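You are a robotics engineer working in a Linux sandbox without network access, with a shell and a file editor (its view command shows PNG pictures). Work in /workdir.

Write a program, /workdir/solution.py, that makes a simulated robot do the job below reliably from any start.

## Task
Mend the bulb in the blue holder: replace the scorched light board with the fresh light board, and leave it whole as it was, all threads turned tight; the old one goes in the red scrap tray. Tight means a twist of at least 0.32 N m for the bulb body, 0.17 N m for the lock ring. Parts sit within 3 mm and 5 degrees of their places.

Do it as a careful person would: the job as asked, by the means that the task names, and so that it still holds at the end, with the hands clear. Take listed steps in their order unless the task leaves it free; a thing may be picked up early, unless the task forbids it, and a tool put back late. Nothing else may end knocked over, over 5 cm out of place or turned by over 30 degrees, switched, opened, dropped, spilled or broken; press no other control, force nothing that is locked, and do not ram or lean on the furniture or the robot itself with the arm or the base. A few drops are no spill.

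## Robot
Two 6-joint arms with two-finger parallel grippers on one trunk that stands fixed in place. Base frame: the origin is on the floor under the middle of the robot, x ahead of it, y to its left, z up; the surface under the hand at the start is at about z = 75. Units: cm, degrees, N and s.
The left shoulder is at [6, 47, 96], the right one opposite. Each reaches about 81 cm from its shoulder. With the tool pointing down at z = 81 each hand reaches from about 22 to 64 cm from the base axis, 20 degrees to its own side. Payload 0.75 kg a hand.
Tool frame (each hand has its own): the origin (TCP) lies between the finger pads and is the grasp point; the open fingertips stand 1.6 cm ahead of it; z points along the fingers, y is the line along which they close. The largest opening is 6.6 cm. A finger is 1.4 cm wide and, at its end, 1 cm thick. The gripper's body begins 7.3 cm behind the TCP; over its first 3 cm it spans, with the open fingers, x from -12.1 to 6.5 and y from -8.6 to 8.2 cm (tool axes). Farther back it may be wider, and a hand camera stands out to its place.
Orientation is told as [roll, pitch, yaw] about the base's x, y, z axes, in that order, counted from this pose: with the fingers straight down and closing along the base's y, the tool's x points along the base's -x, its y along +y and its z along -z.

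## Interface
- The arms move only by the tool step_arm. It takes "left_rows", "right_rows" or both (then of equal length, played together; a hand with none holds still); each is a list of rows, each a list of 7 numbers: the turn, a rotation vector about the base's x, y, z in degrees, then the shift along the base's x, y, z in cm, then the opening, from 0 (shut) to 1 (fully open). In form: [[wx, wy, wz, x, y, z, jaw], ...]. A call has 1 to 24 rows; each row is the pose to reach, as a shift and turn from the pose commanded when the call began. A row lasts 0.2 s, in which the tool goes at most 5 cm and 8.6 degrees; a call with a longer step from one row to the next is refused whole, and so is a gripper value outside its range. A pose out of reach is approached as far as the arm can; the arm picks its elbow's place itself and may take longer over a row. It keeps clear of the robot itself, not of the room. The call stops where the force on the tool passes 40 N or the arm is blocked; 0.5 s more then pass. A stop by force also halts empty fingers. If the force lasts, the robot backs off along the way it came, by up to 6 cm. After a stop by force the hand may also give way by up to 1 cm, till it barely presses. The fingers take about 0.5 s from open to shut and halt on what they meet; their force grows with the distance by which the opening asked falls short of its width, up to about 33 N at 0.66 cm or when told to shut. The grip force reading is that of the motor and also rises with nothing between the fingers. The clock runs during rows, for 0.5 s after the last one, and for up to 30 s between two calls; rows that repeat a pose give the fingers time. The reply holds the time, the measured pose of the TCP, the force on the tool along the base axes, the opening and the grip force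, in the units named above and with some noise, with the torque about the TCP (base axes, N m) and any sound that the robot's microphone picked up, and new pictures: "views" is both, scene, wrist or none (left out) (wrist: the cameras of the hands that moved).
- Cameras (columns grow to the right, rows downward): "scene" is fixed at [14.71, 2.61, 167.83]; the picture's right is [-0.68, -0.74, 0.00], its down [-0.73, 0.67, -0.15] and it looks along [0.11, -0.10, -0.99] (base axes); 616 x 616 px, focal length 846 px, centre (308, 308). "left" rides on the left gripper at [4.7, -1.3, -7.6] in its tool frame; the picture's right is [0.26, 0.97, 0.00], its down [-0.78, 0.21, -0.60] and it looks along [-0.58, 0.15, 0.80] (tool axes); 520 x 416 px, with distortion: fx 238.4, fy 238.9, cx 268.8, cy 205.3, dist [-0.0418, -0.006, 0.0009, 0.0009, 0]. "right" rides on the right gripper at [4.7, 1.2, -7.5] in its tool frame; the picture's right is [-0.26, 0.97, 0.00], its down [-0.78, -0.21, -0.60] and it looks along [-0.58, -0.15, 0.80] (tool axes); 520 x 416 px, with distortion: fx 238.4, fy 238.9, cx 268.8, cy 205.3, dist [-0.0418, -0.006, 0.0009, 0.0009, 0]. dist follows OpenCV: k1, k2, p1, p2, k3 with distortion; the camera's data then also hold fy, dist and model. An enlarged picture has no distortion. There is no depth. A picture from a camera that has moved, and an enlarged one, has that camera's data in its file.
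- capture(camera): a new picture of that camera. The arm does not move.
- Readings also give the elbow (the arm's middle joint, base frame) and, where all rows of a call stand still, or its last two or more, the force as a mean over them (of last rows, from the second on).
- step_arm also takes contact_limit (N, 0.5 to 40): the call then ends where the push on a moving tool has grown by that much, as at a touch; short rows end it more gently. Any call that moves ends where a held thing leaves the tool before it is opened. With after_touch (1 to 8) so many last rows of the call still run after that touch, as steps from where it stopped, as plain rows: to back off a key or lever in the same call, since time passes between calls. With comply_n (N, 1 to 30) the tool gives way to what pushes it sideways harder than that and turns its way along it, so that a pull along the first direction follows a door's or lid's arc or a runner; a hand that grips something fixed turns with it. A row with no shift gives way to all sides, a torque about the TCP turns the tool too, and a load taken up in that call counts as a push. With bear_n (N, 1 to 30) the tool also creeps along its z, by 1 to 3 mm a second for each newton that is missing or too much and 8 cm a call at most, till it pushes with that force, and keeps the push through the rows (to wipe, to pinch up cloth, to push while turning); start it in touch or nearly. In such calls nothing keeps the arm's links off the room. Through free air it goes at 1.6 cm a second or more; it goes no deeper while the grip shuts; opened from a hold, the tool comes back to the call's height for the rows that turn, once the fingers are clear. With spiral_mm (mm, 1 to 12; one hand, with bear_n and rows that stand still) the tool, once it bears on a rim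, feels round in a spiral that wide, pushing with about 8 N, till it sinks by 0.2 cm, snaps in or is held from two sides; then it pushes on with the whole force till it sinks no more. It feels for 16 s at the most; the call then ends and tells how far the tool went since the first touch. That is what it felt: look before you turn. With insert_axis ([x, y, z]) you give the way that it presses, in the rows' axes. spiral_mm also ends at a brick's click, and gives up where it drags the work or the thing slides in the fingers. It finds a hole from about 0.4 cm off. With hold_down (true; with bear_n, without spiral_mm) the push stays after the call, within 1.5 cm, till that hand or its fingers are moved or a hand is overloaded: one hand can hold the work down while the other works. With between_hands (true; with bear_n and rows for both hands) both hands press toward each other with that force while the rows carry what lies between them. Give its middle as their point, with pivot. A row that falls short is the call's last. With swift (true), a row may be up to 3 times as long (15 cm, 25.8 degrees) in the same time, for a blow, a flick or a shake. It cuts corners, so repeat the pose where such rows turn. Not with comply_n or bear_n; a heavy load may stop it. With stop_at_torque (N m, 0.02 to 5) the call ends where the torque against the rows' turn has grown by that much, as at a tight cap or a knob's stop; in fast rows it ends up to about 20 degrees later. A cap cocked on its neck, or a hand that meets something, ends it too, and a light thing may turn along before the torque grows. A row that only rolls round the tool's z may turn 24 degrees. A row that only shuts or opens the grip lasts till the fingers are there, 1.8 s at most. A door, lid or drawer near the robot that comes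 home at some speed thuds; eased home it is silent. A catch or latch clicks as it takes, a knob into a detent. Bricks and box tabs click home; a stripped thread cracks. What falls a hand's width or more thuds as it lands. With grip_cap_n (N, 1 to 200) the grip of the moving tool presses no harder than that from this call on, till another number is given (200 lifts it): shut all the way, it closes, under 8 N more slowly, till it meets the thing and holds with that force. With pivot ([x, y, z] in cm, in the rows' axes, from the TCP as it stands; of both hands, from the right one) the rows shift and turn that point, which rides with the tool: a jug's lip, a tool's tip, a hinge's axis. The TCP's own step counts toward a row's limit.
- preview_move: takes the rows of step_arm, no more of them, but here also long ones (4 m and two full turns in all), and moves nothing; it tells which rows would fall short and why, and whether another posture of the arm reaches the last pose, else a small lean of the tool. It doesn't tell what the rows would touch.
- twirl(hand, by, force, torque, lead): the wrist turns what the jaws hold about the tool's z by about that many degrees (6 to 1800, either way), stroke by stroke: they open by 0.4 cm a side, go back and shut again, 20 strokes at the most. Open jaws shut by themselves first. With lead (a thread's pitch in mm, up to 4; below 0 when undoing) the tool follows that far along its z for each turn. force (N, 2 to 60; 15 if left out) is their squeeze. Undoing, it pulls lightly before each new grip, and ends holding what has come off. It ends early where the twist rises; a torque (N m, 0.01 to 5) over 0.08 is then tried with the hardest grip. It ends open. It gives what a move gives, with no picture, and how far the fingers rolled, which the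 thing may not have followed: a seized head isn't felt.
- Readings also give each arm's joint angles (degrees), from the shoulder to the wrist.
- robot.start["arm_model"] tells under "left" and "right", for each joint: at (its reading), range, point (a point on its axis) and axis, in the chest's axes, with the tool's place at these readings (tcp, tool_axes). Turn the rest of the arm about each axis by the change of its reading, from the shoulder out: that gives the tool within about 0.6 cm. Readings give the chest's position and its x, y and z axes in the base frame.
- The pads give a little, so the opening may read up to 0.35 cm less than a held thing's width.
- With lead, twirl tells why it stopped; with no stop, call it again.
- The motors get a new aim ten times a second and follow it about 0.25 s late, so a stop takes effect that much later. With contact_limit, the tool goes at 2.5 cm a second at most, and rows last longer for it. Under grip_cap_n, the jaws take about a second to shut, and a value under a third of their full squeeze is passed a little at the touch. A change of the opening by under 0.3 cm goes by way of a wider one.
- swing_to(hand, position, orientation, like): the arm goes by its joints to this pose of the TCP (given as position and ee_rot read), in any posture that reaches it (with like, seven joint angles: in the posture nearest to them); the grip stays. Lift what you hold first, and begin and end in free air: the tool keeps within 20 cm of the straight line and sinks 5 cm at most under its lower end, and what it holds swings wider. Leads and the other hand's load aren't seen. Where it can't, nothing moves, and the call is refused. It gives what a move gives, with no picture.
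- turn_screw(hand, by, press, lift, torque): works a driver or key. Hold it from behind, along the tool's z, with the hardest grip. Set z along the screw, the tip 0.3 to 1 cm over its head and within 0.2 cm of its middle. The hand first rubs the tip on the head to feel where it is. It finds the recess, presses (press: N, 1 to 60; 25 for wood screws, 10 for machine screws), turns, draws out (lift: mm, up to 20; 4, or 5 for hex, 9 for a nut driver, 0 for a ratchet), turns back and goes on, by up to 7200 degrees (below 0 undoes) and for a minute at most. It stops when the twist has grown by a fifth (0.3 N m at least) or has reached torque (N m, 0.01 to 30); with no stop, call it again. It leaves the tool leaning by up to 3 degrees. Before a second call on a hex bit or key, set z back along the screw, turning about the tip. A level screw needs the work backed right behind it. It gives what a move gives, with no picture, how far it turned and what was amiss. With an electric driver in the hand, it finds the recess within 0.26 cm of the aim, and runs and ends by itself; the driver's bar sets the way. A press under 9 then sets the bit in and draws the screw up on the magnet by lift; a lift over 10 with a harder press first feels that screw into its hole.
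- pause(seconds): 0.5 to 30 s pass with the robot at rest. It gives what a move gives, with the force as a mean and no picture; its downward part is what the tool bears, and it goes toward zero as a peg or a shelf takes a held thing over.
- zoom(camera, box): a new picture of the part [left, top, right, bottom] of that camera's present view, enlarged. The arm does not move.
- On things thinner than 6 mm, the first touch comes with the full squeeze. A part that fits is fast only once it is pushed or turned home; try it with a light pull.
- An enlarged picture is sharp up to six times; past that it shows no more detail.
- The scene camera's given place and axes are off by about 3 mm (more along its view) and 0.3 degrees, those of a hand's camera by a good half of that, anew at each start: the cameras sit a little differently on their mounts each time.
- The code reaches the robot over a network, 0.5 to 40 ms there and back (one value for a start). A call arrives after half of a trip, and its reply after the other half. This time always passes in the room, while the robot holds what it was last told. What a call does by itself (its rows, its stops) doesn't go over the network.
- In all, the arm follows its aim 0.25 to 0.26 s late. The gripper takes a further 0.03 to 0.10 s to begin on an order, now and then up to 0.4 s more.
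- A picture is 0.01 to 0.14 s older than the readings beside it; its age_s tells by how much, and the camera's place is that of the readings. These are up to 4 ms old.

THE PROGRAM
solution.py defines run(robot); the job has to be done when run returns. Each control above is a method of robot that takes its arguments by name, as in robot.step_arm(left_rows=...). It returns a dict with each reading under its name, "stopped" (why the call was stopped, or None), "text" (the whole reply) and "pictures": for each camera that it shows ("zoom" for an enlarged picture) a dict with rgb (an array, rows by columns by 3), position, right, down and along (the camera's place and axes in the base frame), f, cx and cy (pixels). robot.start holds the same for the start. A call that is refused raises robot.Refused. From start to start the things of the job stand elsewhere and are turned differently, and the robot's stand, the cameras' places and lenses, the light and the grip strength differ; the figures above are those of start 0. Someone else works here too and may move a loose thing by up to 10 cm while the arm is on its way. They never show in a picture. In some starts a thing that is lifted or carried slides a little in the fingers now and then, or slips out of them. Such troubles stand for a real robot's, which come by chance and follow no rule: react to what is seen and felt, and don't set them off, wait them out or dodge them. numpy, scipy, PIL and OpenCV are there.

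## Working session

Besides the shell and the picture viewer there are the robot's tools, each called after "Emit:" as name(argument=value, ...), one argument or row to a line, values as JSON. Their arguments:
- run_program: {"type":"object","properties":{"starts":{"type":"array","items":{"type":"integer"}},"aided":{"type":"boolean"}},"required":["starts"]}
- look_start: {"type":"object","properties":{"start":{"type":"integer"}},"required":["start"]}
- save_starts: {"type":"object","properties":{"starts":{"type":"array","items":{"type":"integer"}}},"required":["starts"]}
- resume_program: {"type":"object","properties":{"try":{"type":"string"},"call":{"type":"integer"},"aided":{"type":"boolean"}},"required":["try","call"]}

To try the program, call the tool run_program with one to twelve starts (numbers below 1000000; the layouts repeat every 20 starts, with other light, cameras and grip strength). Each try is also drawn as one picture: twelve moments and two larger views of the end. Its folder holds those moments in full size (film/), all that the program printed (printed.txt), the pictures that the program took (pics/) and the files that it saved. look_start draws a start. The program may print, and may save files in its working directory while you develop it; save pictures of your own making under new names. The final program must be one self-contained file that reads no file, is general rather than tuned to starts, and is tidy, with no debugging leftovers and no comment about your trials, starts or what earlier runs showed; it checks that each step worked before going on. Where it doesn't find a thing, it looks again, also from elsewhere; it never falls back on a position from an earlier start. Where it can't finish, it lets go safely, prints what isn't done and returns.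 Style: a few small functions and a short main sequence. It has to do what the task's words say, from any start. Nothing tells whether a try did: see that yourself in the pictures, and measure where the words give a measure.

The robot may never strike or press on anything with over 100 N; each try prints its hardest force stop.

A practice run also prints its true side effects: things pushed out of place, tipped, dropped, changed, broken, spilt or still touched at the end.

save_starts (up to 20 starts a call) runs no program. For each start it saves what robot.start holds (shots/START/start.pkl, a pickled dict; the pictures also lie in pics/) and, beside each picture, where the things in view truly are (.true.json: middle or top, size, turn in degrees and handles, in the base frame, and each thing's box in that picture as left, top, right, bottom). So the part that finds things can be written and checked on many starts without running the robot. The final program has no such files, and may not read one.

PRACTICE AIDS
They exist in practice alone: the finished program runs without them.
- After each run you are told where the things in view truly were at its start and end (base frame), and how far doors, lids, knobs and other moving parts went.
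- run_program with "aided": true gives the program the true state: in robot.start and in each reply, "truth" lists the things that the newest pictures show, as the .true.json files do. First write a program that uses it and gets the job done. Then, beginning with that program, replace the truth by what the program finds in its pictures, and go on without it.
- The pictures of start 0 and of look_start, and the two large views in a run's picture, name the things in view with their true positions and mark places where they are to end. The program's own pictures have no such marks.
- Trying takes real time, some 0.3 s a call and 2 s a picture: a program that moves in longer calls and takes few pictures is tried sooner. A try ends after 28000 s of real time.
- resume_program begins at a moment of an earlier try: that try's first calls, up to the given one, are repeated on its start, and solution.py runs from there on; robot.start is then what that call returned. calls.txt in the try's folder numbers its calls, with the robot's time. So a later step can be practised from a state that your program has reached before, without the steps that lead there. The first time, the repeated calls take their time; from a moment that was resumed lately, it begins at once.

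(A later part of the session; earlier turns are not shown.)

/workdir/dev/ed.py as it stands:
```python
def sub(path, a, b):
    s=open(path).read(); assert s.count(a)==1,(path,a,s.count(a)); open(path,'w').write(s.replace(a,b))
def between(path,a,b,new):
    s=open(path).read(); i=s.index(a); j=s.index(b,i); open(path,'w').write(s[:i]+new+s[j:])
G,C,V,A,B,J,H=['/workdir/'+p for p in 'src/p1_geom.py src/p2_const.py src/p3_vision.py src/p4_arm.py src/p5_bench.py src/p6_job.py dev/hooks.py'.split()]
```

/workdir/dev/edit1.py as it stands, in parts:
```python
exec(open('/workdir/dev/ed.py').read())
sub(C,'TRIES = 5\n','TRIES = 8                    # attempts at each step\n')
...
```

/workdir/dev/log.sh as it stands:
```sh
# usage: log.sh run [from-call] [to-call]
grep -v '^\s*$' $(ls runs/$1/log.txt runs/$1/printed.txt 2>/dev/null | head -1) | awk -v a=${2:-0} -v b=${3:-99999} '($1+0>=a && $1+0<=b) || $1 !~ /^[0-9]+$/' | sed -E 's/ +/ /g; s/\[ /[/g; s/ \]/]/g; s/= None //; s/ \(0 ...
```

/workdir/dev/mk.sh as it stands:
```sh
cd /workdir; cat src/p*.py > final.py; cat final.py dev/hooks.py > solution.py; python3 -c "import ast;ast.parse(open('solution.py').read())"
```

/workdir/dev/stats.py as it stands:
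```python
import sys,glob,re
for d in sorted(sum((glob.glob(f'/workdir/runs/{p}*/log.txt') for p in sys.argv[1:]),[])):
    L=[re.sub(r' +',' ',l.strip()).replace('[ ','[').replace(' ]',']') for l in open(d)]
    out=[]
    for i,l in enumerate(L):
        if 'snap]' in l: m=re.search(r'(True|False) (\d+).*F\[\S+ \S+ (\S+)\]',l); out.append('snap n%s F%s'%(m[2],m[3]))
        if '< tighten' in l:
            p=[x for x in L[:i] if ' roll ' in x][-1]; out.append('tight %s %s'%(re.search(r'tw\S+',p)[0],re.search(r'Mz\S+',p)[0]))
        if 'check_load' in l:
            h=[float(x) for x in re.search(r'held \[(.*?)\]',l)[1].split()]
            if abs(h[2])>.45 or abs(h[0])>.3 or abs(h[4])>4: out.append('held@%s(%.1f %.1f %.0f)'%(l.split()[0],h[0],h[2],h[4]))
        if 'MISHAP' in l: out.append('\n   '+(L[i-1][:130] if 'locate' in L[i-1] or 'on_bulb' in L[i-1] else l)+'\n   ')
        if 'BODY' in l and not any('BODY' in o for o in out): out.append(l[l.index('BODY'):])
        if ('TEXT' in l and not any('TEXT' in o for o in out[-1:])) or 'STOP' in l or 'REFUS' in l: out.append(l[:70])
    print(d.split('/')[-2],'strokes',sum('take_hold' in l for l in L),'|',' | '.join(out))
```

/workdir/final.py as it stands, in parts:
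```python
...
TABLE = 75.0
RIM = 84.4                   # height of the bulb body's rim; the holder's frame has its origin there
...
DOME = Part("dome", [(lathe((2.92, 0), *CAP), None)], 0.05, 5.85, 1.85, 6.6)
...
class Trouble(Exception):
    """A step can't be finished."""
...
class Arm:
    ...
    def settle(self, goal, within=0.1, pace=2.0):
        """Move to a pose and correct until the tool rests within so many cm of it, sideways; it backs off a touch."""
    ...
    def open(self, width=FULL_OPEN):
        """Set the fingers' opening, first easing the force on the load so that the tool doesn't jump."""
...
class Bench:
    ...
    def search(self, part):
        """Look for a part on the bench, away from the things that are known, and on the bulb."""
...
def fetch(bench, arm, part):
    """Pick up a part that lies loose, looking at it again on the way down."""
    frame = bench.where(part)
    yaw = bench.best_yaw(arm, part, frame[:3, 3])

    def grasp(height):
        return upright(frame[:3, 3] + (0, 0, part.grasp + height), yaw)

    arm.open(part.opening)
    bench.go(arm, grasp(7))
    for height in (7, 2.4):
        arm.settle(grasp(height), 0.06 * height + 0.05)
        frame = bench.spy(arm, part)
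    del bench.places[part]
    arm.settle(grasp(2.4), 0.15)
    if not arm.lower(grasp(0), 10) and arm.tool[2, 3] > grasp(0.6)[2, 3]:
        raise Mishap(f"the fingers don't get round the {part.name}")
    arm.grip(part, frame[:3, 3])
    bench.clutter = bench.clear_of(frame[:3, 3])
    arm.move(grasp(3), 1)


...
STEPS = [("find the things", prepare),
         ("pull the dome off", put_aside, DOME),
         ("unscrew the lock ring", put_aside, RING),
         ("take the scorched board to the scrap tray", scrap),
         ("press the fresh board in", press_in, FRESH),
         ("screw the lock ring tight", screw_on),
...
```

Emit:
run_program(
  starts=[320,321,322,323,324,325,326,327,328,329,330,331],
  aided=true,
)

```text
start 320: the program ran to its end; ended at 395 s after 409 calls; force stops 0; side effects: none; picture: runs/045_start320/film.png
truly, at the start (base frame, cm): bulb body middle [36.0, -4.5, 80.8], turned -90.0 degrees; fresh light board middle [33.1, -18.3, 76.1], turned 46.0 degrees; milky dome middle [36.0, -4.5, 86.6], turned -90.0 degrees; red scrap tray top [39.3, 11.3, 75.4], turned -108.0 degrees; red scrap tray middle [39.3, 11.3, 76.1], turned -108.0 degrees; iron strip switch middle [53.6, -2.5, 78.1], turned to -12.0 degrees (shut -12.0, open 12.0); spring stand iron plug middle [53.7, -14.0, 80.1], turned 90.0 degrees; short stand iron plug middle [53.7, -8.0, 80.1], turned 90.0 degrees; empty bulb housing middle [60.0, 22.8, 76.9], turned 71.0 degrees; worn green sponge middle [66.8, 3.8, 78.0]; teal sponge middle [69.7, 11.4, 78.3]; spring stand iron cord middle [67.1, -4.8, 78.0]; bottle cap middle [76.6, 10.8, 91.3], turned -90.0 degrees; short stand iron cord middle [68.1, -6.3, 77.1]
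truly, at the end (base frame, cm): bulb body middle [36.0, -4.5, 80.8], turned -90.0 degrees; fresh light board middle [36.0, -4.5, 85.0], turned 108.0 degrees; milky dome middle [36.0, -4.5, 86.6], turned -89.0 degrees; scorched light board middle [39.2, 11.2, 76.5], turned -76.0 degrees; red scrap tray top [39.3, 11.3, 75.4], turned -108.0 degrees; red scrap tray middle [39.3, 11.3, 76.1], turned -108.0 degrees; red probe lead middle [55.5, 56.2, 75.3]
truly, parts that move: iron strip switch turns from -12 (shut) to 12 (open) degrees: -12 at the start, -12 to -12 on the way, -12 at the end

start 321: the program ran to its end; ended at 409 s after 428 calls; force stops 0; side effects: none; picture: runs/045_start321/film.png
truly, at the start (base frame, cm): bulb body middle [36.0, 0.5, 80.8], turned -90.0 degrees; fresh light board middle [29.1, -9.0, 76.1], turned 176.0 degrees; milky dome middle [36.0, 0.5, 86.6], turned -90.0 degrees; red scrap tray top [32.4, 12.2, 75.4], turned -72.0 degrees; red scrap tray middle [32.4, 12.2, 76.1], turned -72.0 degrees; spring stand iron plug middle [53.7, -9.0, 80.1], turned 90.0 degrees; short stand iron plug middle [53.7, -3.0, 80.1], turned 90.0 degrees; iron strip switch middle [53.6, 2.5, 78.1], turned to -12.0 degrees (shut -12.0, open 12.0); empty bulb housing middle [60.1, 27.8, 76.9], turned 71.0 degrees; worn green sponge middle [66.8, 8.8, 78.0]; spring stand iron cord middle [67.1, 0.2, 78.0]; short stand iron cord middle [68.1, -1.3, 77.1]; flux brush middle [69.1, -3.9, 77.0], turned -85.0 degrees; teal sponge middle [69.7, 16.4, 78.3]; bottle cap middle [76.6, 15.8, 91.3], turned -90.0 degrees
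truly, at the end (base frame, cm): bulb body middle [36.0, 0.5, 80.8], turned -90.0 degrees; fresh light board middle [36.0, 0.5, 85.0], turned -36.0 degrees; milky dome middle [36.0, 0.5, 86.6], turned -89.0 degrees; scorched light board middle [32.5, 12.8, 76.5], turned -74.0 degrees; red scrap tray top [32.4, 12.3, 75.4], turned -72.0 degrees; tweezers middle [52.9, 52.2, 75.5], turned 76.0 degrees; tweezer leaf middle [53.2, 50.9, 75.4], turned to -0.0 degrees (shut 0.0, open 4.0); red scrap tray middle [32.4, 12.3, 76.1], turned -72.0 degrees; empty bulb housing middle [60.1, 27.8, 76.9], turned 71.0 degrees; red probe lead middle [55.5, 61.2, 75.3]
truly, parts that move: iron strip switch turns from -12 (shut) to 12 (open) degrees: -12 at the start, -12 to -12 on the way, -12 at the end; tweezer leaf turns from 0 (shut) to 4 (open) degrees: -0 at the start, -0 to -0 on the way, -0 at the end
266 the lock ring isn't where it was

start 322: the program ran to its end; ended at 409 s after 406 calls; force stops 0; side effects: none; picture: runs/045_start322/film.png
truly, at the start (base frame, cm): bulb body middle [41.0, 0.5, 80.8], turned -90.0 degrees; fresh light board middle [35.1, 12.9, 76.1], turned 75.0 degrees; milky dome middle [41.0, 0.5, 86.6], turned -90.0 degrees; red scrap tray top [49.4, 16.0, 75.4], turned -77.0 degrees; spring stand iron plug middle [58.7, -9.0, 80.1], turned 90.0 degrees; short stand iron plug middle [58.7, -3.0, 80.1], turned 90.0 degrees; red scrap tray middle [49.4, 16.0, 76.1], turned -77.0 degrees; iron strip switch middle [58.6, 2.5, 78.1], turned to -12.0 degrees (shut -12.0, open 12.0); empty bulb housing middle [65.0, 27.8, 76.9], turned 71.0 degrees
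truly, at the end (base frame, cm): bulb body middle [41.0, 0.5, 80.8], turned -90.0 degrees; fresh light board middle [41.0, 0.5, 85.0], turned 132.0 degrees; milky dome middle [41.0, 0.5, 86.6], turned 151.0 degrees; scorched light board middle [49.4, 15.9, 76.5], turned -92.0 degrees; red scrap tray top [49.5, 15.9, 75.4], turned -77.0 degrees; red scrap tray middle [49.5, 15.9, 76.1], turned -77.0 degrees
truly, parts that move: iron strip switch turns from -12 (shut) to 12 (open) degrees: -12 at the start, -12 to -12 on the way, -12 at the end

start 323: the program ran to its end; ended at 388 s after 411 calls; force stops 0; side effects: none; picture: runs/045_start323/film.png
truly, at the start (base frame, cm): bulb body middle [31.0, -4.5, 80.8], turned -90.0 degrees; fresh light board middle [33.5, -14.2, 76.1], turned 108.0 degrees; milky dome middle [31.0, -4.5, 86.6], turned -90.0 degrees; red scrap tray top [35.5, 10.0, 75.4], turned -97.0 degrees; red scrap tray middle [35.5, 10.0, 76.1], turned -97.0 degrees; iron strip switch middle [48.6, -2.5, 78.1], turned to -12.0 degrees (shut -12.0, open 12.0); empty bulb housing middle [55.1, 22.8, 76.9], turned 71.0 degrees; short stand iron plug middle [48.7, -8.0, 80.1], turned 90.0 degrees; spring stand iron plug middle [48.7, -14.0, 80.1], turned 90.0 degrees; worn green sponge middle [61.8, 3.8, 78.0]; teal sponge middle [64.7, 11.4, 78.3]; bottle cap middle [71.6, 10.8, 91.3], turned -90.0 degrees; desoldering pump middle [60.6, 32.5, 76.3], turned -173.0 degrees; spring stand iron cord middle [62.1, -4.8, 78.0]; alcohol bottle middle [71.6, 10.8, 84.0], turned -90.0 degrees; spare led board middle [67.0, -0.1, 79.3], turned -93.0 degrees
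truly, at the end (base frame, cm): bulb body middle [31.0, -4.5, 80.8], turned -90.0 degrees; milky dome middle [31.0, -4.5, 86.6], turned -90.0 degrees; scorched light board middle [35.9, 9.7, 76.5], turned -84.0 degrees; red scrap tray top [35.6, 10.0, 75.4], turned -97.0 degrees; red probe lead middle [50.5, 56.2, 75.3]; spring stand iron plug middle [48.7, -14.0, 80.1], turned 90.0 degrees; red scrap tray middle [35.6, 10.0, 76.1], turned -97.0 degrees; empty bulb housing middle [55.1, 22.8, 76.9], turned 71.0 degrees; desoldering pump middle [60.6, 32.5, 76.3], turned -173.0 degrees; short stand iron plug middle [48.7, -8.0, 80.1], turned 90.0 degrees; thread seal tape spool middle [61.1, 52.0, 76.3], turned -90.0 degrees
truly, parts that move: iron strip switch turns from -12 (shut) to 12 (open) degrees: -12 at the start, -12 to -12 on the way, -12 at the end

start 324: the program ran to its end; ended at 394 s after 408 calls; force stops 0; side effects: none; picture: runs/045_start324/film.png
truly, at the start (base frame, cm): bulb body middle [36.0, 0.5, 80.8], turned -90.0 degrees; fresh light board middle [35.4, -10.9, 76.1], turned -175.0 degrees; milky dome middle [36.0, 0.5, 86.6], turned -90.0 degrees; red scrap tray top [30.6, 15.4, 75.4], turned -105.0 degrees; spring stand iron plug middle [53.7, -9.0, 80.1], turned 90.0 degrees; red scrap tray middle [30.6, 15.4, 76.1], turned -105.0 degrees; short stand iron plug middle [53.7, -3.0, 80.1], turned 90.0 degrees; iron strip switch middle [53.6, 2.5, 78.1], turned to -12.0 degrees (shut -12.0, open 12.0); empty bulb housing middle [60.1, 27.8, 76.9], turned 71.0 degrees; spring stand iron cord middle [67.1, 0.2, 78.0]; short stand iron cord middle [68.1, -1.3, 77.1]; flux brush middle [69.1, -3.9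, 77.0], turned -85.0 degrees; worn green sponge middle [66.8, 8.8, 78.0]
truly, at the end (base frame, cm): bulb body middle [36.0, 0.5, 80.8], turned -90.0 degrees; fresh light board middle [36.0, 0.5, 85.0], turned -69.0 degrees; milky dome middle [36.0, 0.5, 86.6], turned 90.0 degrees; scorched light board middle [30.7, 15.3, 76.5], turned -14.0 degrees; red scrap tray top [30.6, 15.3, 75.4], turned -105.0 degrees; red scrap tray middle [30.6, 15.3, 76.1], turned -105.0 degrees; empty bulb housing middle [60.1, 27.8, 76.9], turned 71.0 degrees; red probe lead middle [55.5, 61.2, 75.3]
truly, parts that move: iron strip switch turns from -12 (shut) to 12 (open) degrees: -12 at the start, -12 to -12 on the way, -12 at the end

start 325: the program ran to its end; ended at 440 s after 453 calls; force stops 0; side effects: none; picture: runs/045_start325/film.png
truly, at the start (base frame, cm): bulb body middle [36.0, -4.5, 80.8], turned -90.0 degrees; fresh light board middle [35.7, -14.9, 76.1], turned 31.0 degrees; milky dome middle [36.0, -4.5, 86.6], turned -90.0 degrees; red scrap tray top [35.1, 14.6, 75.4], turned -64.0 degrees; red scrap tray middle [35.1, 14.6, 76.1], turned -64.0 degrees; iron strip switch middle [53.6, -2.5, 78.1], turned to -12.0 degrees (shut -12.0, open 12.0); short stand iron plug middle [53.7, -8.0, 80.1], turned 90.0 degrees; spring stand iron plug middle [53.7, -14.0, 80.1], turned 90.0 degrees
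truly, at the end (base frame, cm): bulb body middle [36.0, -4.5, 80.8], turned -90.0 degrees; fresh light board middle [36.0, -4.5, 85.0], turned 130.0 degrees; milky dome middle [36.0, -4.5, 86.6], turned 17.0 degrees; scorched light board middle [35.1, 14.3, 76.5], turned -71.0 degrees; red scrap tray top [35.2, 14.4, 75.4], turned -64.0 degrees; red scrap tray middle [35.2, 14.4, 76.1], turned -64.0 degrees; spring stand iron plug middle [53.7, -14.0, 80.1], turned 90.0 degrees; red test probe middle [59.4, 54.6, 75.5], turned 97.0 degrees
truly, parts that move: iron strip switch turns from -12 (shut) to 12 (open) degrees: -12 at the start, -12 to -12 on the way, -12 at the end; tweezer leaf turns from 0 (shut) to 4 (open) degrees: -0 at the start, -0 to -0 on the way, -0 at the end

start 326: the program ran to its end; ended at 509 s after 519 calls; force stops 0; side effects: none; picture: runs/045_start326/film.png
truly, at the start (base frame, cm): bulb body middle [46.0, -4.5, 80.8], turned -90.0 degrees; fresh light board middle [45.5, -20.4, 76.1], turned -33.0 degrees; milky dome middle [46.0, -4.5, 86.6], turned -90.0 degrees; red scrap tray top [43.9, 11.6, 75.4], turned -75.0 degrees; red scrap tray middle [43.9, 11.6, 76.1], turned -75.0 degrees; spring stand iron plug middle [63.7, -14.0, 80.1], turned 90.0 degrees; short stand iron plug middle [63.7, -8.0, 80.1], turned 90.0 degrees; iron strip switch middle [63.6, -2.5, 78.1], turned to -12.0 degrees (shut -12.0, open 12.0)
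truly, at the end (base frame, cm): bulb body middle [46.0, -4.5, 80.8], turned -90.0 degrees; fresh light board middle [46.0, -4.5, 85.0], turned -21.0 degrees; milky dome middle [46.0, -4.5, 86.6], turned -91.0 degrees; scorched light board middle [44.0, 11.5, 76.5], turned -38.0 degrees; red scrap tray top [44.0, 11.5, 75.4], turned -75.0 degrees; red scrap tray middle [44.0, 11.5, 76.1], turned -75.0 degrees
truly, parts that move: iron strip switch turns from -12 (shut) to 12 (open) degrees: -12 at the start, -12 to -12 on the way, -12 at the end

start 327: the program ran to its end; ended at 461 s after 474 calls; force stops 0; side effects: none; picture: runs/045_start327/film.png
truly, at the start (base frame, cm): fresh light board middle [46.9, -18.5, 76.1], turned 16.0 degrees; milky dome middle [46.0, -4.5, 86.6], turned -90.0 degrees; red scrap tray top [42.9, 12.1, 75.4], turned -55.0 degrees; red scrap tray middle [42.9, 12.1, 76.1], turned -55.0 degrees
truly, at the end (base frame, cm): bulb body middle [46.0, -4.5, 80.8], turned -90.0 degrees; fresh light board middle [46.0, -4.5, 85.0], turned 29.0 degrees; milky dome middle [46.0, -4.5, 86.6], turned -91.0 degrees; scorched light board middle [42.8, 12.0, 76.5], turned 12.0 degrees; red scrap tray top [42.9, 12.1, 75.4], turned -55.0 degrees; red scrap tray middle [42.9, 12.1, 76.1], turned -55.0 degrees
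truly, parts that move: iron strip switch turns from -12 (shut) to 12 (open) degrees: -12 at the start, -12 to -12 on the way, -12 at the end
307 the lock ring isn't where it was

start 328: the program ran to its end; ended at 395 s after 412 calls; force stops 0; side effects: none; picture: runs/045_start328/film.png
truly, at the start (base frame, cm): bulb body middle [36.0, -9.5, 80.8], turned -90.0 degrees; fresh light board middle [44.6, -9.2, 76.1], turned 28.0 degrees; milky dome middle [36.0, -9.5, 86.6], turned -90.0 degrees; red scrap tray top [36.6, 2.6, 75.4], turned -14.0 degrees; red scrap tray middle [36.6, 2.6, 76.1], turned -14.0 degrees; iron strip switch middle [53.6, -7.5, 78.1], turned to -12.0 degrees (shut -12.0, open 12.0); short stand iron plug middle [53.7, -13.0, 80.1], turned 90.0 degrees; spring stand iron plug middle [53.7, -19.0, 80.1], turned 90.0 degrees; empty bulb housing middle [60.0, 17.8, 76.9], turned 71.0 degrees; worn green sponge middle [66.8, -1.2, 78.0]; teal sponge middle [69.7, 6.4, 78.3]; spring stand iron cord middle [67.1, -9.8, 78.0]; bottle cap middle [76.6, 5.8, 91.3], turned -90.0 degrees; short stand iron cord middle [68.1, -11.3, 77.1]; desoldering pump middle [65.6, 27.5, 76.3], turned -173.0 degrees; spare led board middle [72.0, -5.1, 79.3], turned -93.0 degrees
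truly, at the end (base frame, cm): bulb body middle [36.0, -9.5, 80.8], turned -90.0 degrees; fresh light board middle [36.0, -9.5, 85.0], turned 36.0 degrees; milky dome middle [36.0, -9.5, 86.6], turned -89.0 degrees; scorched light board middle [36.7, 2.5, 76.5], turned -63.0 degrees; red scrap tray top [36.7, 2.7, 75.4], turned -14.0 degrees; red probe lead middle [55.5, 51.2, 75.3]; spring stand iron plug middle [53.7, -19.0, 80.1], turned 90.0 degrees; short stand iron plug middle [53.7, -13.0, 80.1], turned 90.0 degrees
truly, parts that move: iron strip switch turns from -12 (shut) to 12 (open) degrees: -12 at the start, -12 to -12 on the way, -12 at the end

start 329: the program ran to its end; ended at 411 s after 432 calls; force stops 0; side effects: none; picture: runs/045_start329/film.png
truly, at the start (base frame, cm): bulb body middle [36.0, 0.5, 80.8], turned -90.0 degrees; fresh light board middle [31.9, -14.2, 76.1], turned 42.0 degrees; milky dome middle [36.0, 0.5, 86.6], turned -90.0 degrees; red scrap tray top [42.8, 16.4, 75.4], turned -90.0 degrees; spring stand iron plug middle [53.7, -9.0, 80.1], turned 90.0 degrees; short stand iron plug middle [53.7, -3.0, 80.1], turned 90.0 degrees; iron strip switch middle [53.6, 2.5, 78.1], turned to -12.0 degrees (shut -12.0, open 12.0); red scrap tray middle [42.8, 16.4, 76.1], turned -90.0 degrees; spring stand iron cord middle [67.1, 0.2, 78.0]; short stand iron cord middle [68.1, -1.3, 77.1]; flux brush middle [69.1, -3.9, 77.0], turned -85.0 degrees
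truly, at the end (base frame, cm): bulb body middle [36.0, 0.5, 80.8], turned -90.0 degrees; fresh light board middle [36.0, 0.5, 85.0], turned 112.0 degrees; milky dome middle [36.0, 0.5, 86.6], turned -90.0 degrees; scorched light board middle [42.9, 16.3, 76.5], turned -104.0 degrees; red scrap tray top [42.9, 16.4, 75.4], turned -90.0 degrees; red scrap tray middle [42.9, 16.4, 76.1], turned -90.0 degrees; red probe lead middle [55.5, 61.2, 75.3]; empty bulb housing middle [60.0, 27.8, 76.9], turned 71.0 degrees
truly, parts that move: iron strip switch turns from -12 (shut) to 12 (open) degrees: -12 at the start, -12 to -12 on the way, -12 at the end

start 330: the program ran to its end; ended at 376 s after 397 calls; force stops 0; side effects: none; picture: runs/045_start330/film.png
truly, at the start (base frame, cm): bulb body middle [31.0, -4.5, 80.8], turned -90.0 degrees; fresh light board middle [28.2, -15.2, 76.1], turned 88.0 degrees; milky dome middle [31.0, -4.5, 86.6], turned -90.0 degrees; red scrap tray top [27.9, 10.5, 75.4], turned -63.0 degrees; red scrap tray middle [27.9, 10.5, 76.1], turned -63.0 degrees; spring stand iron plug middle [48.7, -14.0, 80.1], turned 90.0 degrees; iron strip switch middle [48.6, -2.5, 78.1], turned to -12.0 degrees (shut -12.0, open 12.0); short stand iron plug middle [48.7, -8.0, 80.1], turned 90.0 degrees; empty bulb housing middle [55.0, 22.8, 76.9], turned 71.0 degrees; worn green sponge middle [61.8, 3.8, 78.0]; teal sponge middle [64.7, 11.4, 78.3]; spring stand iron cord middle [62.1, -4.8, 78.0]; bottle cap middle [71.6, 10.8, 91.3], turned -90.0 degrees; short stand iron cord middle [63.1, -6.3, 77.1]; spare led board middle [67.0, -0.1, 79.3], turned -93.0 degrees; flux brush middle [64.1, -8.9, 77.0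], turned -85.0 degrees
truly, at the end (base frame, cm): bulb body middle [31.0, -4.5, 80.8], turned -90.0 degrees; milky dome middle [31.0, -4.5, 86.6], turned -89.0 degrees; scorched light board middle [27.8, 10.5, 76.5], turned -61.0 degrees; red scrap tray top [27.8, 10.5, 75.4], turned -63.0 degrees; tweezers middle [47.9, 47.2, 75.5], turned 76.0 degrees; driver chip middle [48.3, 58.0, 75.1], turned -50.0 degrees; red probe lead middle [50.5, 56.2, 75.3]; spring stand iron plug middle [48.7, -14.0, 80.1], turned 90.0 degrees; red scrap tray middle [27.8, 10.5, 76.1], turned -63.0 degrees; empty bulb housing middle [55.0, 22.8, 76.9], turned 71.0 degrees; desoldering pump middle [60.6, 32.5, 76.3], turned -173.0 degrees; thread seal tape spool middle [61.1, 52.0, 76.3], turned -90.0 degrees; short stand iron plug middle [48.7, -8.0, 80.1], turned 90.0 degrees
truly, parts that move: iron strip switch turns from -12 (shut) to 12 (open) degrees: -12 at the start, -12 to -12 on the way, -12 at the end

start 331: the program ran to its end; ended at 390 s after 408 calls; force stops 0; side effects: none; picture: runs/045_start331/film.png
truly, at the start (base frame, cm): bulb body middle [46.0, -9.5, 80.8], turned -90.0 degrees; fresh light board middle [43.7, -22.1, 76.1], turned -108.0 degrees; milky dome middle [46.0, -9.5, 86.6], turned -90.0 degrees; red scrap tray top [42.7, 4.0, 75.4], turned -73.0 degrees; red scrap tray middle [42.7, 4.0, 76.1], turned -73.0 degrees; iron strip switch middle [63.6, -7.5, 78.1], turned to -12.0 degrees (shut -12.0, open 12.0); short stand iron plug middle [63.7, -13.0, 80.1], turned 90.0 degrees; spring stand iron plug middle [63.7, -19.0, 80.1], turned 90.0 degrees
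truly, at the end (base frame, cm): bulb body middle [46.0, -9.5, 80.8], turned -90.0 degrees; fresh light board middle [46.0, -9.5, 85.0], turned -98.0 degrees; milky dome middle [46.0, -9.5, 86.6], turned -84.0 degrees; scorched light board middle [43.0, 4.5, 76.5], turned -63.0 degrees; red scrap tray top [43.0, 4.3, 75.4], turned -73.0 degrees
truly, parts that move: iron strip switch turns from -12 (shut) to 12 (open) degrees: -12 at the start, -12 to -12 on the way, -12 at the end
```

```bash
cd /workdir && python3 dev/stats.py 045; python3 - <<'E'
import glob,re
import numpy as np
rows={}
for d in sorted(glob.glob('runs/04[1-5]*/log.txt')):
    for l in open(d):
        if '< locate' in l and 'dome' in l:
            l=re.sub(r' +',' ',l).replace('[ ','[').replace(' ]',']')
            m=re.search(r'dome = \[(\S+) (\S+) (\S+)\] t(\S+) \[(\S+)\] TRUE \[(\S+) (\S+) (\S+)\] t(\S+)',l)
            if m: rows.setdefault(d.split('/')[1],[]).append((float(m[3]),float(m[5]),float(m[9])))
for k,v in rows.items(): print(k,v)
E
```

```text
045_start320 strokes 8 | held@210(0.2 -0.2 7) | snap n4 F9.1 | tight tw116 Mz0.73 | snap n5 F15.5
045_start321 strokes 8 | snap n5 F6. | 
   266 260 < locate lock ring = None [27.07 -15.82 74.72] t0.3 [0.09 0.07] TRUE [33.8 -17.5 75.] t0 y-21.0 (0)
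    | tight tw105 Mz0.62 | snap n5 F10.
045_start322 strokes 8 | snap n3 F-0.2 | tight tw117 Mz0.60 | 355 359 TEXT left hand out of reach, approached as far as the arm can: | snap n5 F14.1
045_start323 strokes 8 | snap n4 F5.1 | tight tw110 Mz0.68 | snap n5 F10.
045_start324 strokes 8 | snap n4 F1.7 | tight tw128 Mz0.64 | snap n4 F10.4
045_start325 strokes 8 | held@241(0.1 -0.2 4) | snap n5 F9.8 | tight tw102 Mz0.65 | snap n5 F12.1
045_start326 strokes 8 | snap n4 F3.6 | 376 373 STOP stopped in row 21 (right hand): the torque grew by the am | 413 417 STOP stopped in row 22 (right hand): the torque grew by the am | tight tw107 Mz0.65 | snap n7 F14.4
045_start327 strokes 8 | snap n4 F3.2 | 
   307 309 < locate lock ring = None [38.58 -19.34 74.95] t0.3 [0.05 0.16] TRUE [42.1 -22.8 75.] t0 y-1.0 (0)
    | tight tw116 Mz0.60 | snap n5 F11.6
045_start328 strokes 8 | snap n4 F6.5 | tight tw98 Mz0.63 | snap n5 F11.1
045_start329 strokes 8 | snap n4 F8.9 | tight tw101 Mz0.61 | snap n5 F12.7
045_start330 strokes 8 | snap n4 F5.6 | tight tw108 Mz0.67 | snap n4 F15.
045_start331 strokes 8 | held@166(0.1 0.6 -3) | snap n3 F3.5 | tight tw115 Mz0.68 | snap n4 F11.
041_start205 [(75.0, 0.94, 0.0), (75.0, 0.75, 0.0)]
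041_start218 [(75.0, 0.96, 0.0), (75.0, 0.77, 0.0)]
041_start220 [(74.9, 0.96, 0.0), (74.88, 0.86, 0.0)]
041_start228 [(75.2, 1.0, 0.0), (75.05, 0.95, 0.0), (75.05, 0.82, 0.0)]
041_start248 [(75.02, 0.91, 0.0), (75.01, 0.74, 0.0)]
041_start254 [(74.92, 0.95, 0.0), (74.88, 0.74, 0.0)]
041_start264 [(74.91, 0.95, 0.0), (74.96, 0.81, 0.0)]
041_start270 [(74.98, 0.95, 0.0), (75.02, 0.81, 0.0)]
041_start271 [(74.99, 0.95, 0.0), (75.03, 0.78, 0.0)]
041_start273 [(75.06, 0.94, 0.0), (75.07, 0.74, 0.0)]
041_start281 [(74.98, 0.94, 0.0), (75.0, 0.76, 0.0)]
041_start286 [(74.85, 0.95, 0.0), (75.18, 0.72, 0.0)]
042_start302 [(75.07, 0.96, 0.0), (75.08, 0.78, 0.0)]
042_start305 [(74.99, 0.93, 0.0), (74.93, 0.77, 0.0)]
042_start306 [(75.03, 0.95, 0.0), (75.02, 0.77, 0.0)]
042_start308 [(75.0, 0.92, 0.0), (75.0, 0.75, 0.0)]
043_start301 [(74.97, 0.96, 0.0), (75.01, 0.82, 0.0)]
043_start304 [(75.09, 0.89, 0.0), (74.99, 0.94, 0.0), (74.97, 0.77, 0.0)]
043_start306 [(75.02, 0.97, 0.0), (75.01, 0.8, 0.0)]
043_start309 [(74.87, 0.91, 0.0), (74.86, 0.74, 0.0)]
043_start312 [(75.05, 0.93, 0.0), (75.09, 0.73, 0.0), (75.34, 0.9, 0.0), (75.09, 0.95, 0.0), (75.0, 0.72, 0.0)]
044_start301 [(74.99, 0.97, 0.0), (74.99, 0.79, 0.0)]
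044_start309 [(74.8, 0.91, 0.0), (74.91, 0.74, 0.0)]
044_start311 [(74.95, 0.98, 0.0), (74.98, 0.78, 0.0)]
044_start315 [(74.96, 0.96, 0.0), (75.0, 0.76, 0.0), (74.67, 1.0, 0.0), (74.98, 0.96, 0.0), (74.99, 0.77, 0.0)]
044_start317 [(75.03, 0.94, 0.0), (75.02, 0.79, 0.0), (75.92, 0.65, 180.0), (76.8, 0.65, 180.0), (76.81, 0.51, 180.0)]
045_start320 [(74.87, 0.93, 0.0), (74.83, 0.76, 0.0)]
045_start321 [(74.94, 0.94, 0.0), (74.91, 0.77, 0.0)]
045_start322 [(75.09, 0.94, 0.0), (75.11, 0.78, 0.0)]
045_start323 [(75.09, 0.98, 0.0), (75.05, 0.77, 0.0)]
045_start324 [(74.93, 0.97, 0.0), (75.0, 0.75, 0.0)]
045_start325 [(74.99, 0.92, 0.0), (75.01, 0.75, 0.0)]
045_start326 [(74.88, 0.97, 0.0), (74.99, 0.77, 0.0)]
045_start327 [(74.98, 0.96, 0.0), (74.97, 0.78, 0.0)]
045_start328 [(75.05, 0.92, 0.0), (75.02, 0.76, 0.0)]
045_start329 [(74.97, 0.91, 0.0), (75.0, 0.73, 0.0)]
045_start330 [(74.93, 0.96, 0.0), (74.98, 0.78, 0.0)]
045_start331 [(74.99, 0.96, 0.0), (74.96, 0.75, 0.0)]
```

```bash
cd /workdir && W=210 sh dev/log.sh 045_start326 340 480; echo; W=210 sh dev/log.sh 045_start322 345 406
```

```text
341 341 < check_load right held [0.11 0.01 -0.08 -0. 1.32 -0.] [0.95, 0.65, 0.66] -> [45.37 -4.88 88.02] t3.0 TRUE [45.8 -4.7 88.] t2 y140.0
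342 341 < realign right [-0.08 -0.07 0.01] [1. 0.98]
344 342 < check_load right held [0.1 0.01 -0.05 -0.08 1.58 -0.] [0.89, 0.93, 0.66] -> [45.61 -4.51 86.75] t2.3 TRUE [46. -4.5 86.7] t1 y140.0
345 342 < realign right [0.04 0.11 0.1] [0.98 0.99]
352 348 settle 0.07 (1 -19 -18|0.5) (10 23 33|0.9) (-11 -14 -1|0.3) (-8 -7 -37|0.2) (-4 -2 -36|0.3) (-0 16 39|0.3) (10 0 22|0.6)
355 350 lower [[45.49 -4.66 85.81] t1.6 8] False 3 6.60:1 6.33:7 6.32:12 | tool [45.52 -4.71 86.32] t0.7 tw154 F[6.8 6.8 11.5] Mz0.01 w5.05 TRUE [46. -4.5 84.5] t0 y140.0
356 352 roll 30 tool [45.51 -4.67 86.32] t0.9 tw124 F[-9.8 -10.7 3.4] Mz0.04 w5.05 TRUE [46. -4.5 84.4] t0 y110.0 (0) 
356 352 > tighten right
363 359 < realign right [0.05 -0. 0.1] [1. 0.98]
369 363 lower [[45.53 -4.65 86.5] t0.0 10] True 6 7.64:2 7.40:2 6.90:2 6.89:1 6.86:2 6.33:2 | tool [45.44 -4.64 86.33] t1.4 tw164 F[4.2 5.3 1.8] Mz-0.03 w6.58 
373 366 settle 0.08 (-2 11 14|1.0) (12 -9 15|1.1) (7 10 34|0.8) (6 2 19|0.2)
374 368 < take_hold right tool [45.48 -4.67 86.27] t0.6 tw164 F[-8.2 -8.9 -0.1] Mz-0.03 w5.04 TRUE [46. -4.5 84.4] t0 y110.0
376 373 STOP stopped in row 21 (right hand): the torque grew by the amount asked; the commanded pose is now 
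376 373 roll 300 tool [45.56 -4.7 86.14] t0.5 tw-86 F[-3.2 -3.4 -1.2] Mz-0.10 w5.02 TRUE [46. -4.5 84.3] t0 y-141.0 (0) 
380 376 roll 2 tool [45.54 -4.71 86.13] t0.6 tw-99 F[10.7 10.9 6.7] Mz0.33 w5.02 TRUE [46. -4.5 84.3] t0 y-153.0 (0) 
386 381 roll 8 tool [45.49 -4.71 86.16] t0.9 tw-125 F[-6.5 -8.6 -3.9] Mz0.31 w5.02 TRUE [46. -4.5 84.3] t0 y-179.0 (0) 
400 401 < realign right [-0.04 -0.06 -0.01] [1. 0.99]
408 407 lower [[45.53 -4.65 86.5] t0.0 10] True 8 7.55:3 7.07:2 6.87:2 6.73:-0 6.71:4 6.60:3 6.16:-1 | tool [45.48 -4.76 86.16] t0.8 tw163 F[-9.7 -11.5 -1.1] Mz0.04 w6.62 
411 410 < take_hold right tool [45.5 -4.61 86.24] t0.7 tw164 F[6.8 7.1 6.1] Mz0.05 w5.10 TRUE [46. -4.5 84.3] t0 y146.0
413 417 STOP stopped in row 22 (right hand): the torque grew by the amount asked; the commanded pose is now 
413 417 roll 286 tool [45.52 -4.6 86.13] t1.2 tw-66 F[10.2 10.6 6.9] Mz-0.04 w5.02 TRUE [46. -4.5 84.2] t0 y-79.0 (0) 
415 419 roll 8 tool [45.51 -4.6 86.15] t1.4 tw-78 F[-2.9 -3.9 -3.] Mz0.33 w5.02 TRUE [46. -4.5 84.2] t0 y-92.0 (0) 
430 430 roll 8 tool [45.54 -4.56 86.19] t2.0 tw-144 F[-8.2 -11.1 -3.2] Mz0.35 w5.08 TRUE [46. -4.5 84.2] t0 y-157.0 (0) 
445 451 < realign right [0. 0.02 0.1] [1. 0.98]
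449 454 lower [[45.53 -4.65 86.5] t0.0 10] True 4 7.98:2 7.08:0 6.94:-0 6.54:3 | tool [45.56 -4.66 86.54] t0.4 tw163 F[4.3 4.6 3.] Mz-0.02 w6.59 
450 456 grip moved [-0.05 0.01 -0.17 0.05 0.13 -0.1]
450 456 < take_hold right tool [45.51 -4.65 86.37] t0.3 tw163 F[4.8 5.7 3.9] Mz0.06 w5.09 TRUE [46. -4.5 84.2] t0 y-173.0
457 461 roll 2 tool [45.5 -4.6 86.34] t0.4 tw123 F[-1.7 0.5 3.] Mz0.34 w5.09 TRUE [46. -4.5 84.2] t0 y147.0 (0) 
458 462 roll 2 tool [45.51 -4.58 86.34] t0.4 tw121 F[-8. -7.8 0.5] Mz0.33 w5.09 TRUE [46. -4.5 84.2] t0 y145.0 (0) 
459 463 roll 2 tool [45.51 -4.58 86.33] t0.3 tw118 F[-9.9 -8.4 0.7] Mz0.35 w5.09 TRUE [46. -4.5 84.2] t0 y143.0 (0) 
460 463 roll 2 tool [45.51 -4.58 86.33] t0.3 tw116 F[-9. -9.4 0.5] Mz0.36 w5.09 TRUE [46. -4.5 84.2] t0 y140.0 (0) 
461 464 roll 2 tool [45.5 -4.56 86.33] t0.3 tw114 F[-10.1 -9.6 0.5] Mz0.47 w5.09 TRUE [46. -4.5 84.2] t0 y139.0 (0) 
463 466 roll 2 tool [45.58 -4.59 86.34] t0.3 tw108 F[1.4 0.3 5.3] Mz0.36 w5.03 TRUE [46. -4.5 84.2] t0 y139.0 (0) 
464 466 roll 2 tool [45.59 -4.61 86.34] t0.3 tw107 F[0.1 -1. 1.9] Mz0.65 w5.03 TRUE [46. -4.5 84.2] t0 y139.0 (0) 
464 466 < tighten = True 
468 469 < realign right [0.02 0. 0.04] [1. 0.99]
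469 469 < on_bulb lock ring = [45.55 -4.62 84.14] t1.1 fit [0.01 0.03 -0.06 -1. 0.46 0.] [0.87 0.88] TRUE [46. -4.5 84.2] t0 y139.0
469 469 > press_in dome
469 469 > fetch right dome
473 474 < locate dome = [38.71 -13.01 74.88] t0.8 [0.97] TRUE [39.2 -12.9 75.] t0 y49.0
476 476 < locate dome = [38.68 -13.05 74.99] t1.5 [0.77] TRUE [39.2 -12.9 75.] t0 y49.0

350 355 roll 2 tool [40.58 0.6 86.38] t0.8 tw126 F[-7.7 9.1 -1.2] Mz0.34 w5.10 TRUE [41. 0.5 84.2] t0 y-157.0 (0) 
351 356 roll 2 tool [40.57 0.62 86.36] t0.9 tw124 F[5.9 -8.8 9.] Mz0.34 w5.10 TRUE [41. 0.5 84.2] t0 y-160.0 (0) 
352 356 roll 2 tool [40.58 0.6 86.37] t0.8 tw121 F[-7.2 9.3 0.3] Mz0.36 w5.10 TRUE [41. 0.5 84.2] t0 y-163.0 (0) 
353 357 roll 2 tool [40.58 0.61 86.36] t0.9 tw120 F[6.8 -8. 9.] Mz0.51 w5.10 TRUE [41. 0.5 84.2] t0 y-164.0 (0) 
354 358 roll 2 tool [40.58 0.61 86.35] t0.8 tw117 F[0.6 -2.2 3.2] Mz0.60 w5.09 TRUE [41. 0.5 84.2] t0 y-164.0 (0) 
354 358 < tighten = True 
355 359 TEXT left hand out of reach, approached as far as the arm can: row 1 (row 1: the arm is stretched; short by 0.0 cm and 4.0 degrees)
362 373 < realign left [-0.01 -0.01 -0.02] [1. 0.98]
363 373 < on_bulb lock ring = [40.54 0.65 84.21] t0.8 fit [-0.05 0.06 0.01 -0.77 -0.06 -0.] [0.89 0.94] TRUE [41. 0.5 84.2] t0 y-164.0
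363 373 > press_in dome
363 373 > fetch left dome
366 377 < locate dome = [31.66 19.52 75.09] t1.3 [0.94] TRUE [32.2 19.4 75.] t0 y-83.0
368 378 < locate dome = [31.67 19.53 75.11] t2.1 [0.78] TRUE [32.2 19.4 75.] t0 y-83.0
374 383 lower [[31.67 19.53 76.96] t0.0 10] True 6 8.80:2 8.24:3 7.84:2 7.60:3 7.27:2 7.00:3 | tool [31.67 19.68 77.] t0.5 tw122 F[-0.8 1.5 2.8] Mz-0.02 w6.58 
380 391 < check_load left held [0.12 0. -0.04 0.19 2.2 -0.] [0.78, 0.58, 0.36] -> [40.22 0.6 87.96] t0.7 TRUE [40.6 0.6 87.8] t2 y151.0
381 391 < realign left [0.03 0.01 0.08] [1. 0.99]
383 393 < check_load left held [0.12 -0. -0.04 0.64 2.53 0.01] [0.76, 0.55, 0.29] -> [40.7 0.68 86.54] t0.5 TRUE [41.1 0.7 86.4] t2 y150.0
384 393 < realign left [0.02 -0.05 0.08] [1. 0.98]
392 400 HEARD snap
392 400 lower [[40.6 0.55 85.77] t2.6 18 snap] False 5 6.96:3 6.53:3 6.48:7 6.44:9 6.29:14 | tool [40.61 0.55 86.29] t3.1 tw3 F[2.3 -2.3 14.1] Mz0.00 w5.82 TRUE [41. 0.5 84.5] t0 y151.0
394 401 open moved [-0.1 0.1 -0.33 0.56 0.42 -0.1]
397 404 < realign left [-0.07 0. -0.01] [1. 0.98]
398 404 < on_bulb dome = [40.56 0.61 84.46] t2.1 fit [-0.03 0.02 0.01 1.16 1.7 -0.] [0.94] TRUE [41. 0.5 84.5] t0 y151.0
398 404 > scrap 
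398 404 > search scrap tray
402 408 < locate scrap tray = [49.08 15.97 75.23] t2.1 [0.88] TRUE [49.5 15.9 75.] t0 y-77.0
402 408 < search = [49.08 15.97 75.23] t2.1 
402 408 > search scorched board
405 408 < locate scorched board [50.82 -6.14 75.15] t0.3 [0.03 0.14] TRUE [49.4 15.9 75.42] t0 y-92.0 (-1)
406 408 < locate scorched board = [48.99 16.05 75.19] t0.2 [0.97 1.] TRUE [49.4 15.9 75.42] t0 y-92.0
406 408 < search = [48.99 16.05 75.19] t0.2 
406 408 END
```

```bash
cd /workdir && cp final.py old/final_ctx6.py && python3 - <<'E'
exec(open('/workdir/dev/ed.py').read())
sub(B,'''    del bench.places[part]
    arm.settle(grasp(2.4), 0.15)
''','''    del bench.places[part]
    if part is DOME and TABLE + 1.2 < frame[2, 3] < RIM - 2:
        raise Trouble("the dome doesn't stand on its rim")
    arm.settle(grasp(2.4), 0.15)
''')
E
sh dev/mk.sh; awk 'length>120{print FILENAME": "FNR": "length}' final.py; python3 -m pyflakes final.py 2>&1 | head; python3 - <<'E'
import ast,re,collections
s=open('/workdir/final.py').read(); t=ast.parse(s)
names=[]
for n in ast.walk(t):
    if isinstance(n,(ast.FunctionDef,ast.ClassDef)): names.append(n.name)
    if isinstance(n,ast.Attribute) and isinstance(n.ctx,ast.Store): names.append(n.attr)
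for n in t.body:
    if isinstance(n,ast.Assign):
        for x in ast.walk(n.targets[0]):
            if isinstance(x,ast.Name): names.append(x.id)
for n in set(names):
    c=len(re.findall(r'\b'+n+r'\b',s))
    if c<2: print('unused',n)
print([ (n.name,n.end_lineno-n.lineno+1) for n in ast.walk(t) if isinstance(n,ast.FunctionDef) and n.end_lineno-n.lineno>18])
print([l for l in s.split('\n') if re.search(r'print\(|open\(["\']|truth|pickle|start \d',l)])
E
head -20 final.py; grep -n '#' final.py
```

```text
python3.13: No module named pyflakes
[('fit', 33), ('calibrate', 21), ('fetch', 22), ('shift', 22)]
['            print(f"Stopped: {reason}. Not done: {\'; \'.join(name for name, *_ in STEPS[number:])}.")', '        print(f"The hands aren\'t clear: {reason}.")']
from dataclasses import dataclass

import cv2
import numpy as np
from scipy import ndimage
from scipy.optimize import least_squares
from scipy.spatial import cKDTree
from scipy.spatial.transform import Rotation

# ---------------------------------------------------------------- poses (4 x 4; cm and degrees)

FINGERS_DOWN = np.diag([-1.0, 1.0, -1.0])


def turn(rotvec):
    return Rotation.from_rotvec(np.array(rotvec, float), degrees=True).as_matrix()


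def rotvec(matrix):
    return Rotation.from_matrix(matrix[:3, :3]).as_rotvec(degrees=True)
10:# ---------------------------------------------------------------- poses (4 x 4; cm and degrees)
89:# ---------------------------------------------------------------- the things and the hand
92:RIM = 84.4                   # height of the bulb body's rim; the holder's frame has its origin there
93:PITCH = 0.15                 # of the lock ring's thread
94:THREAD = 0.3                 # its length
95:TIGHT = 0.58                 # N m as read: enough for the ring and for the body, which takes the same twist
96:TRIES = 8                    # attempts at each step
98:EDGE_MIN = 5                 # weakest colour step that counts as an edge
106:    model: list              # (convex shape, tint) pairs, the nearest to the camera first
107:    seat: float = 0.0        # height of its underside over the rim, when it is fitted
108:    width: float = 0.0       # where it is gripped
109:    grasp: float = 0.0       # height of the TCP over its underside
110:    opening: float = 0.0     # of the fingers, to pass round it
111:    rough: float = 0.0       # how wavy its edges are
140:TIP = 1.6                    # of the fingers, ahead of the TCP
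144:CHEST = 16.5                 # how far the robot's chest stands out, with a margin
145:STIFFNESS = 18.0             # of an arm, in N per cm
146:EASY_LEAN, MAX_LEAN = 9, 17  # of the tool, to reach a thing
147:JOINTS = [0, 1, 3, 4, 5, 6]  # the arm's real joints among the seven readings
165:# ---------------------------------------------------------------- fitting outlines to pictures
310:# ---------------------------------------------------------------- finding things in pictures
399:# ---------------------------------------------------------------- the scene camera and the arms
425:        self.aim, self.adrift = FINGERS_DOWN, True       # the commanded tool axes; whether they are only guessed
681:# ---------------------------------------------------------------- the bench
686:    SIZE = (22, 36)          # how far from the holder things are sought, in x and y
837:# ---------------------------------------------------------------- calibrating the arms on the bulb
875:# ---------------------------------------------------------------- taking parts up and putting them down
982:# ---------------------------------------------------------------- the steps of the job
```

```bash
cd /workdir && python3 - <<'E'
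exec(open('/workdir/dev/ed.py').read())
s=open(G).read()
doc='''"""Replace the scorched light board of the bulb in the blue holder.

Things are found by fitting their outlines to pictures, and both arms are calibrated on the bulb. The dome and the
lock ring are laid on the mat, the boards are swapped, and the bulb is put together again. Each step is checked by
sight, force or sound, and done again if it went wrong. STEPS, at the end, is the main sequence.
"""
'''
open(G,'w').write(doc+s)
E
cat src/p*.py > final.py && cp final.py solution.py && python3 -c "import solution" && md5sum solution.py && grep -c -i -E 'hook|truth|pickle' solution.py; rm -rf __pycache__
```

```text
24bdbf65afc90b4e0a6121252ad00dde  solution.py
0
```

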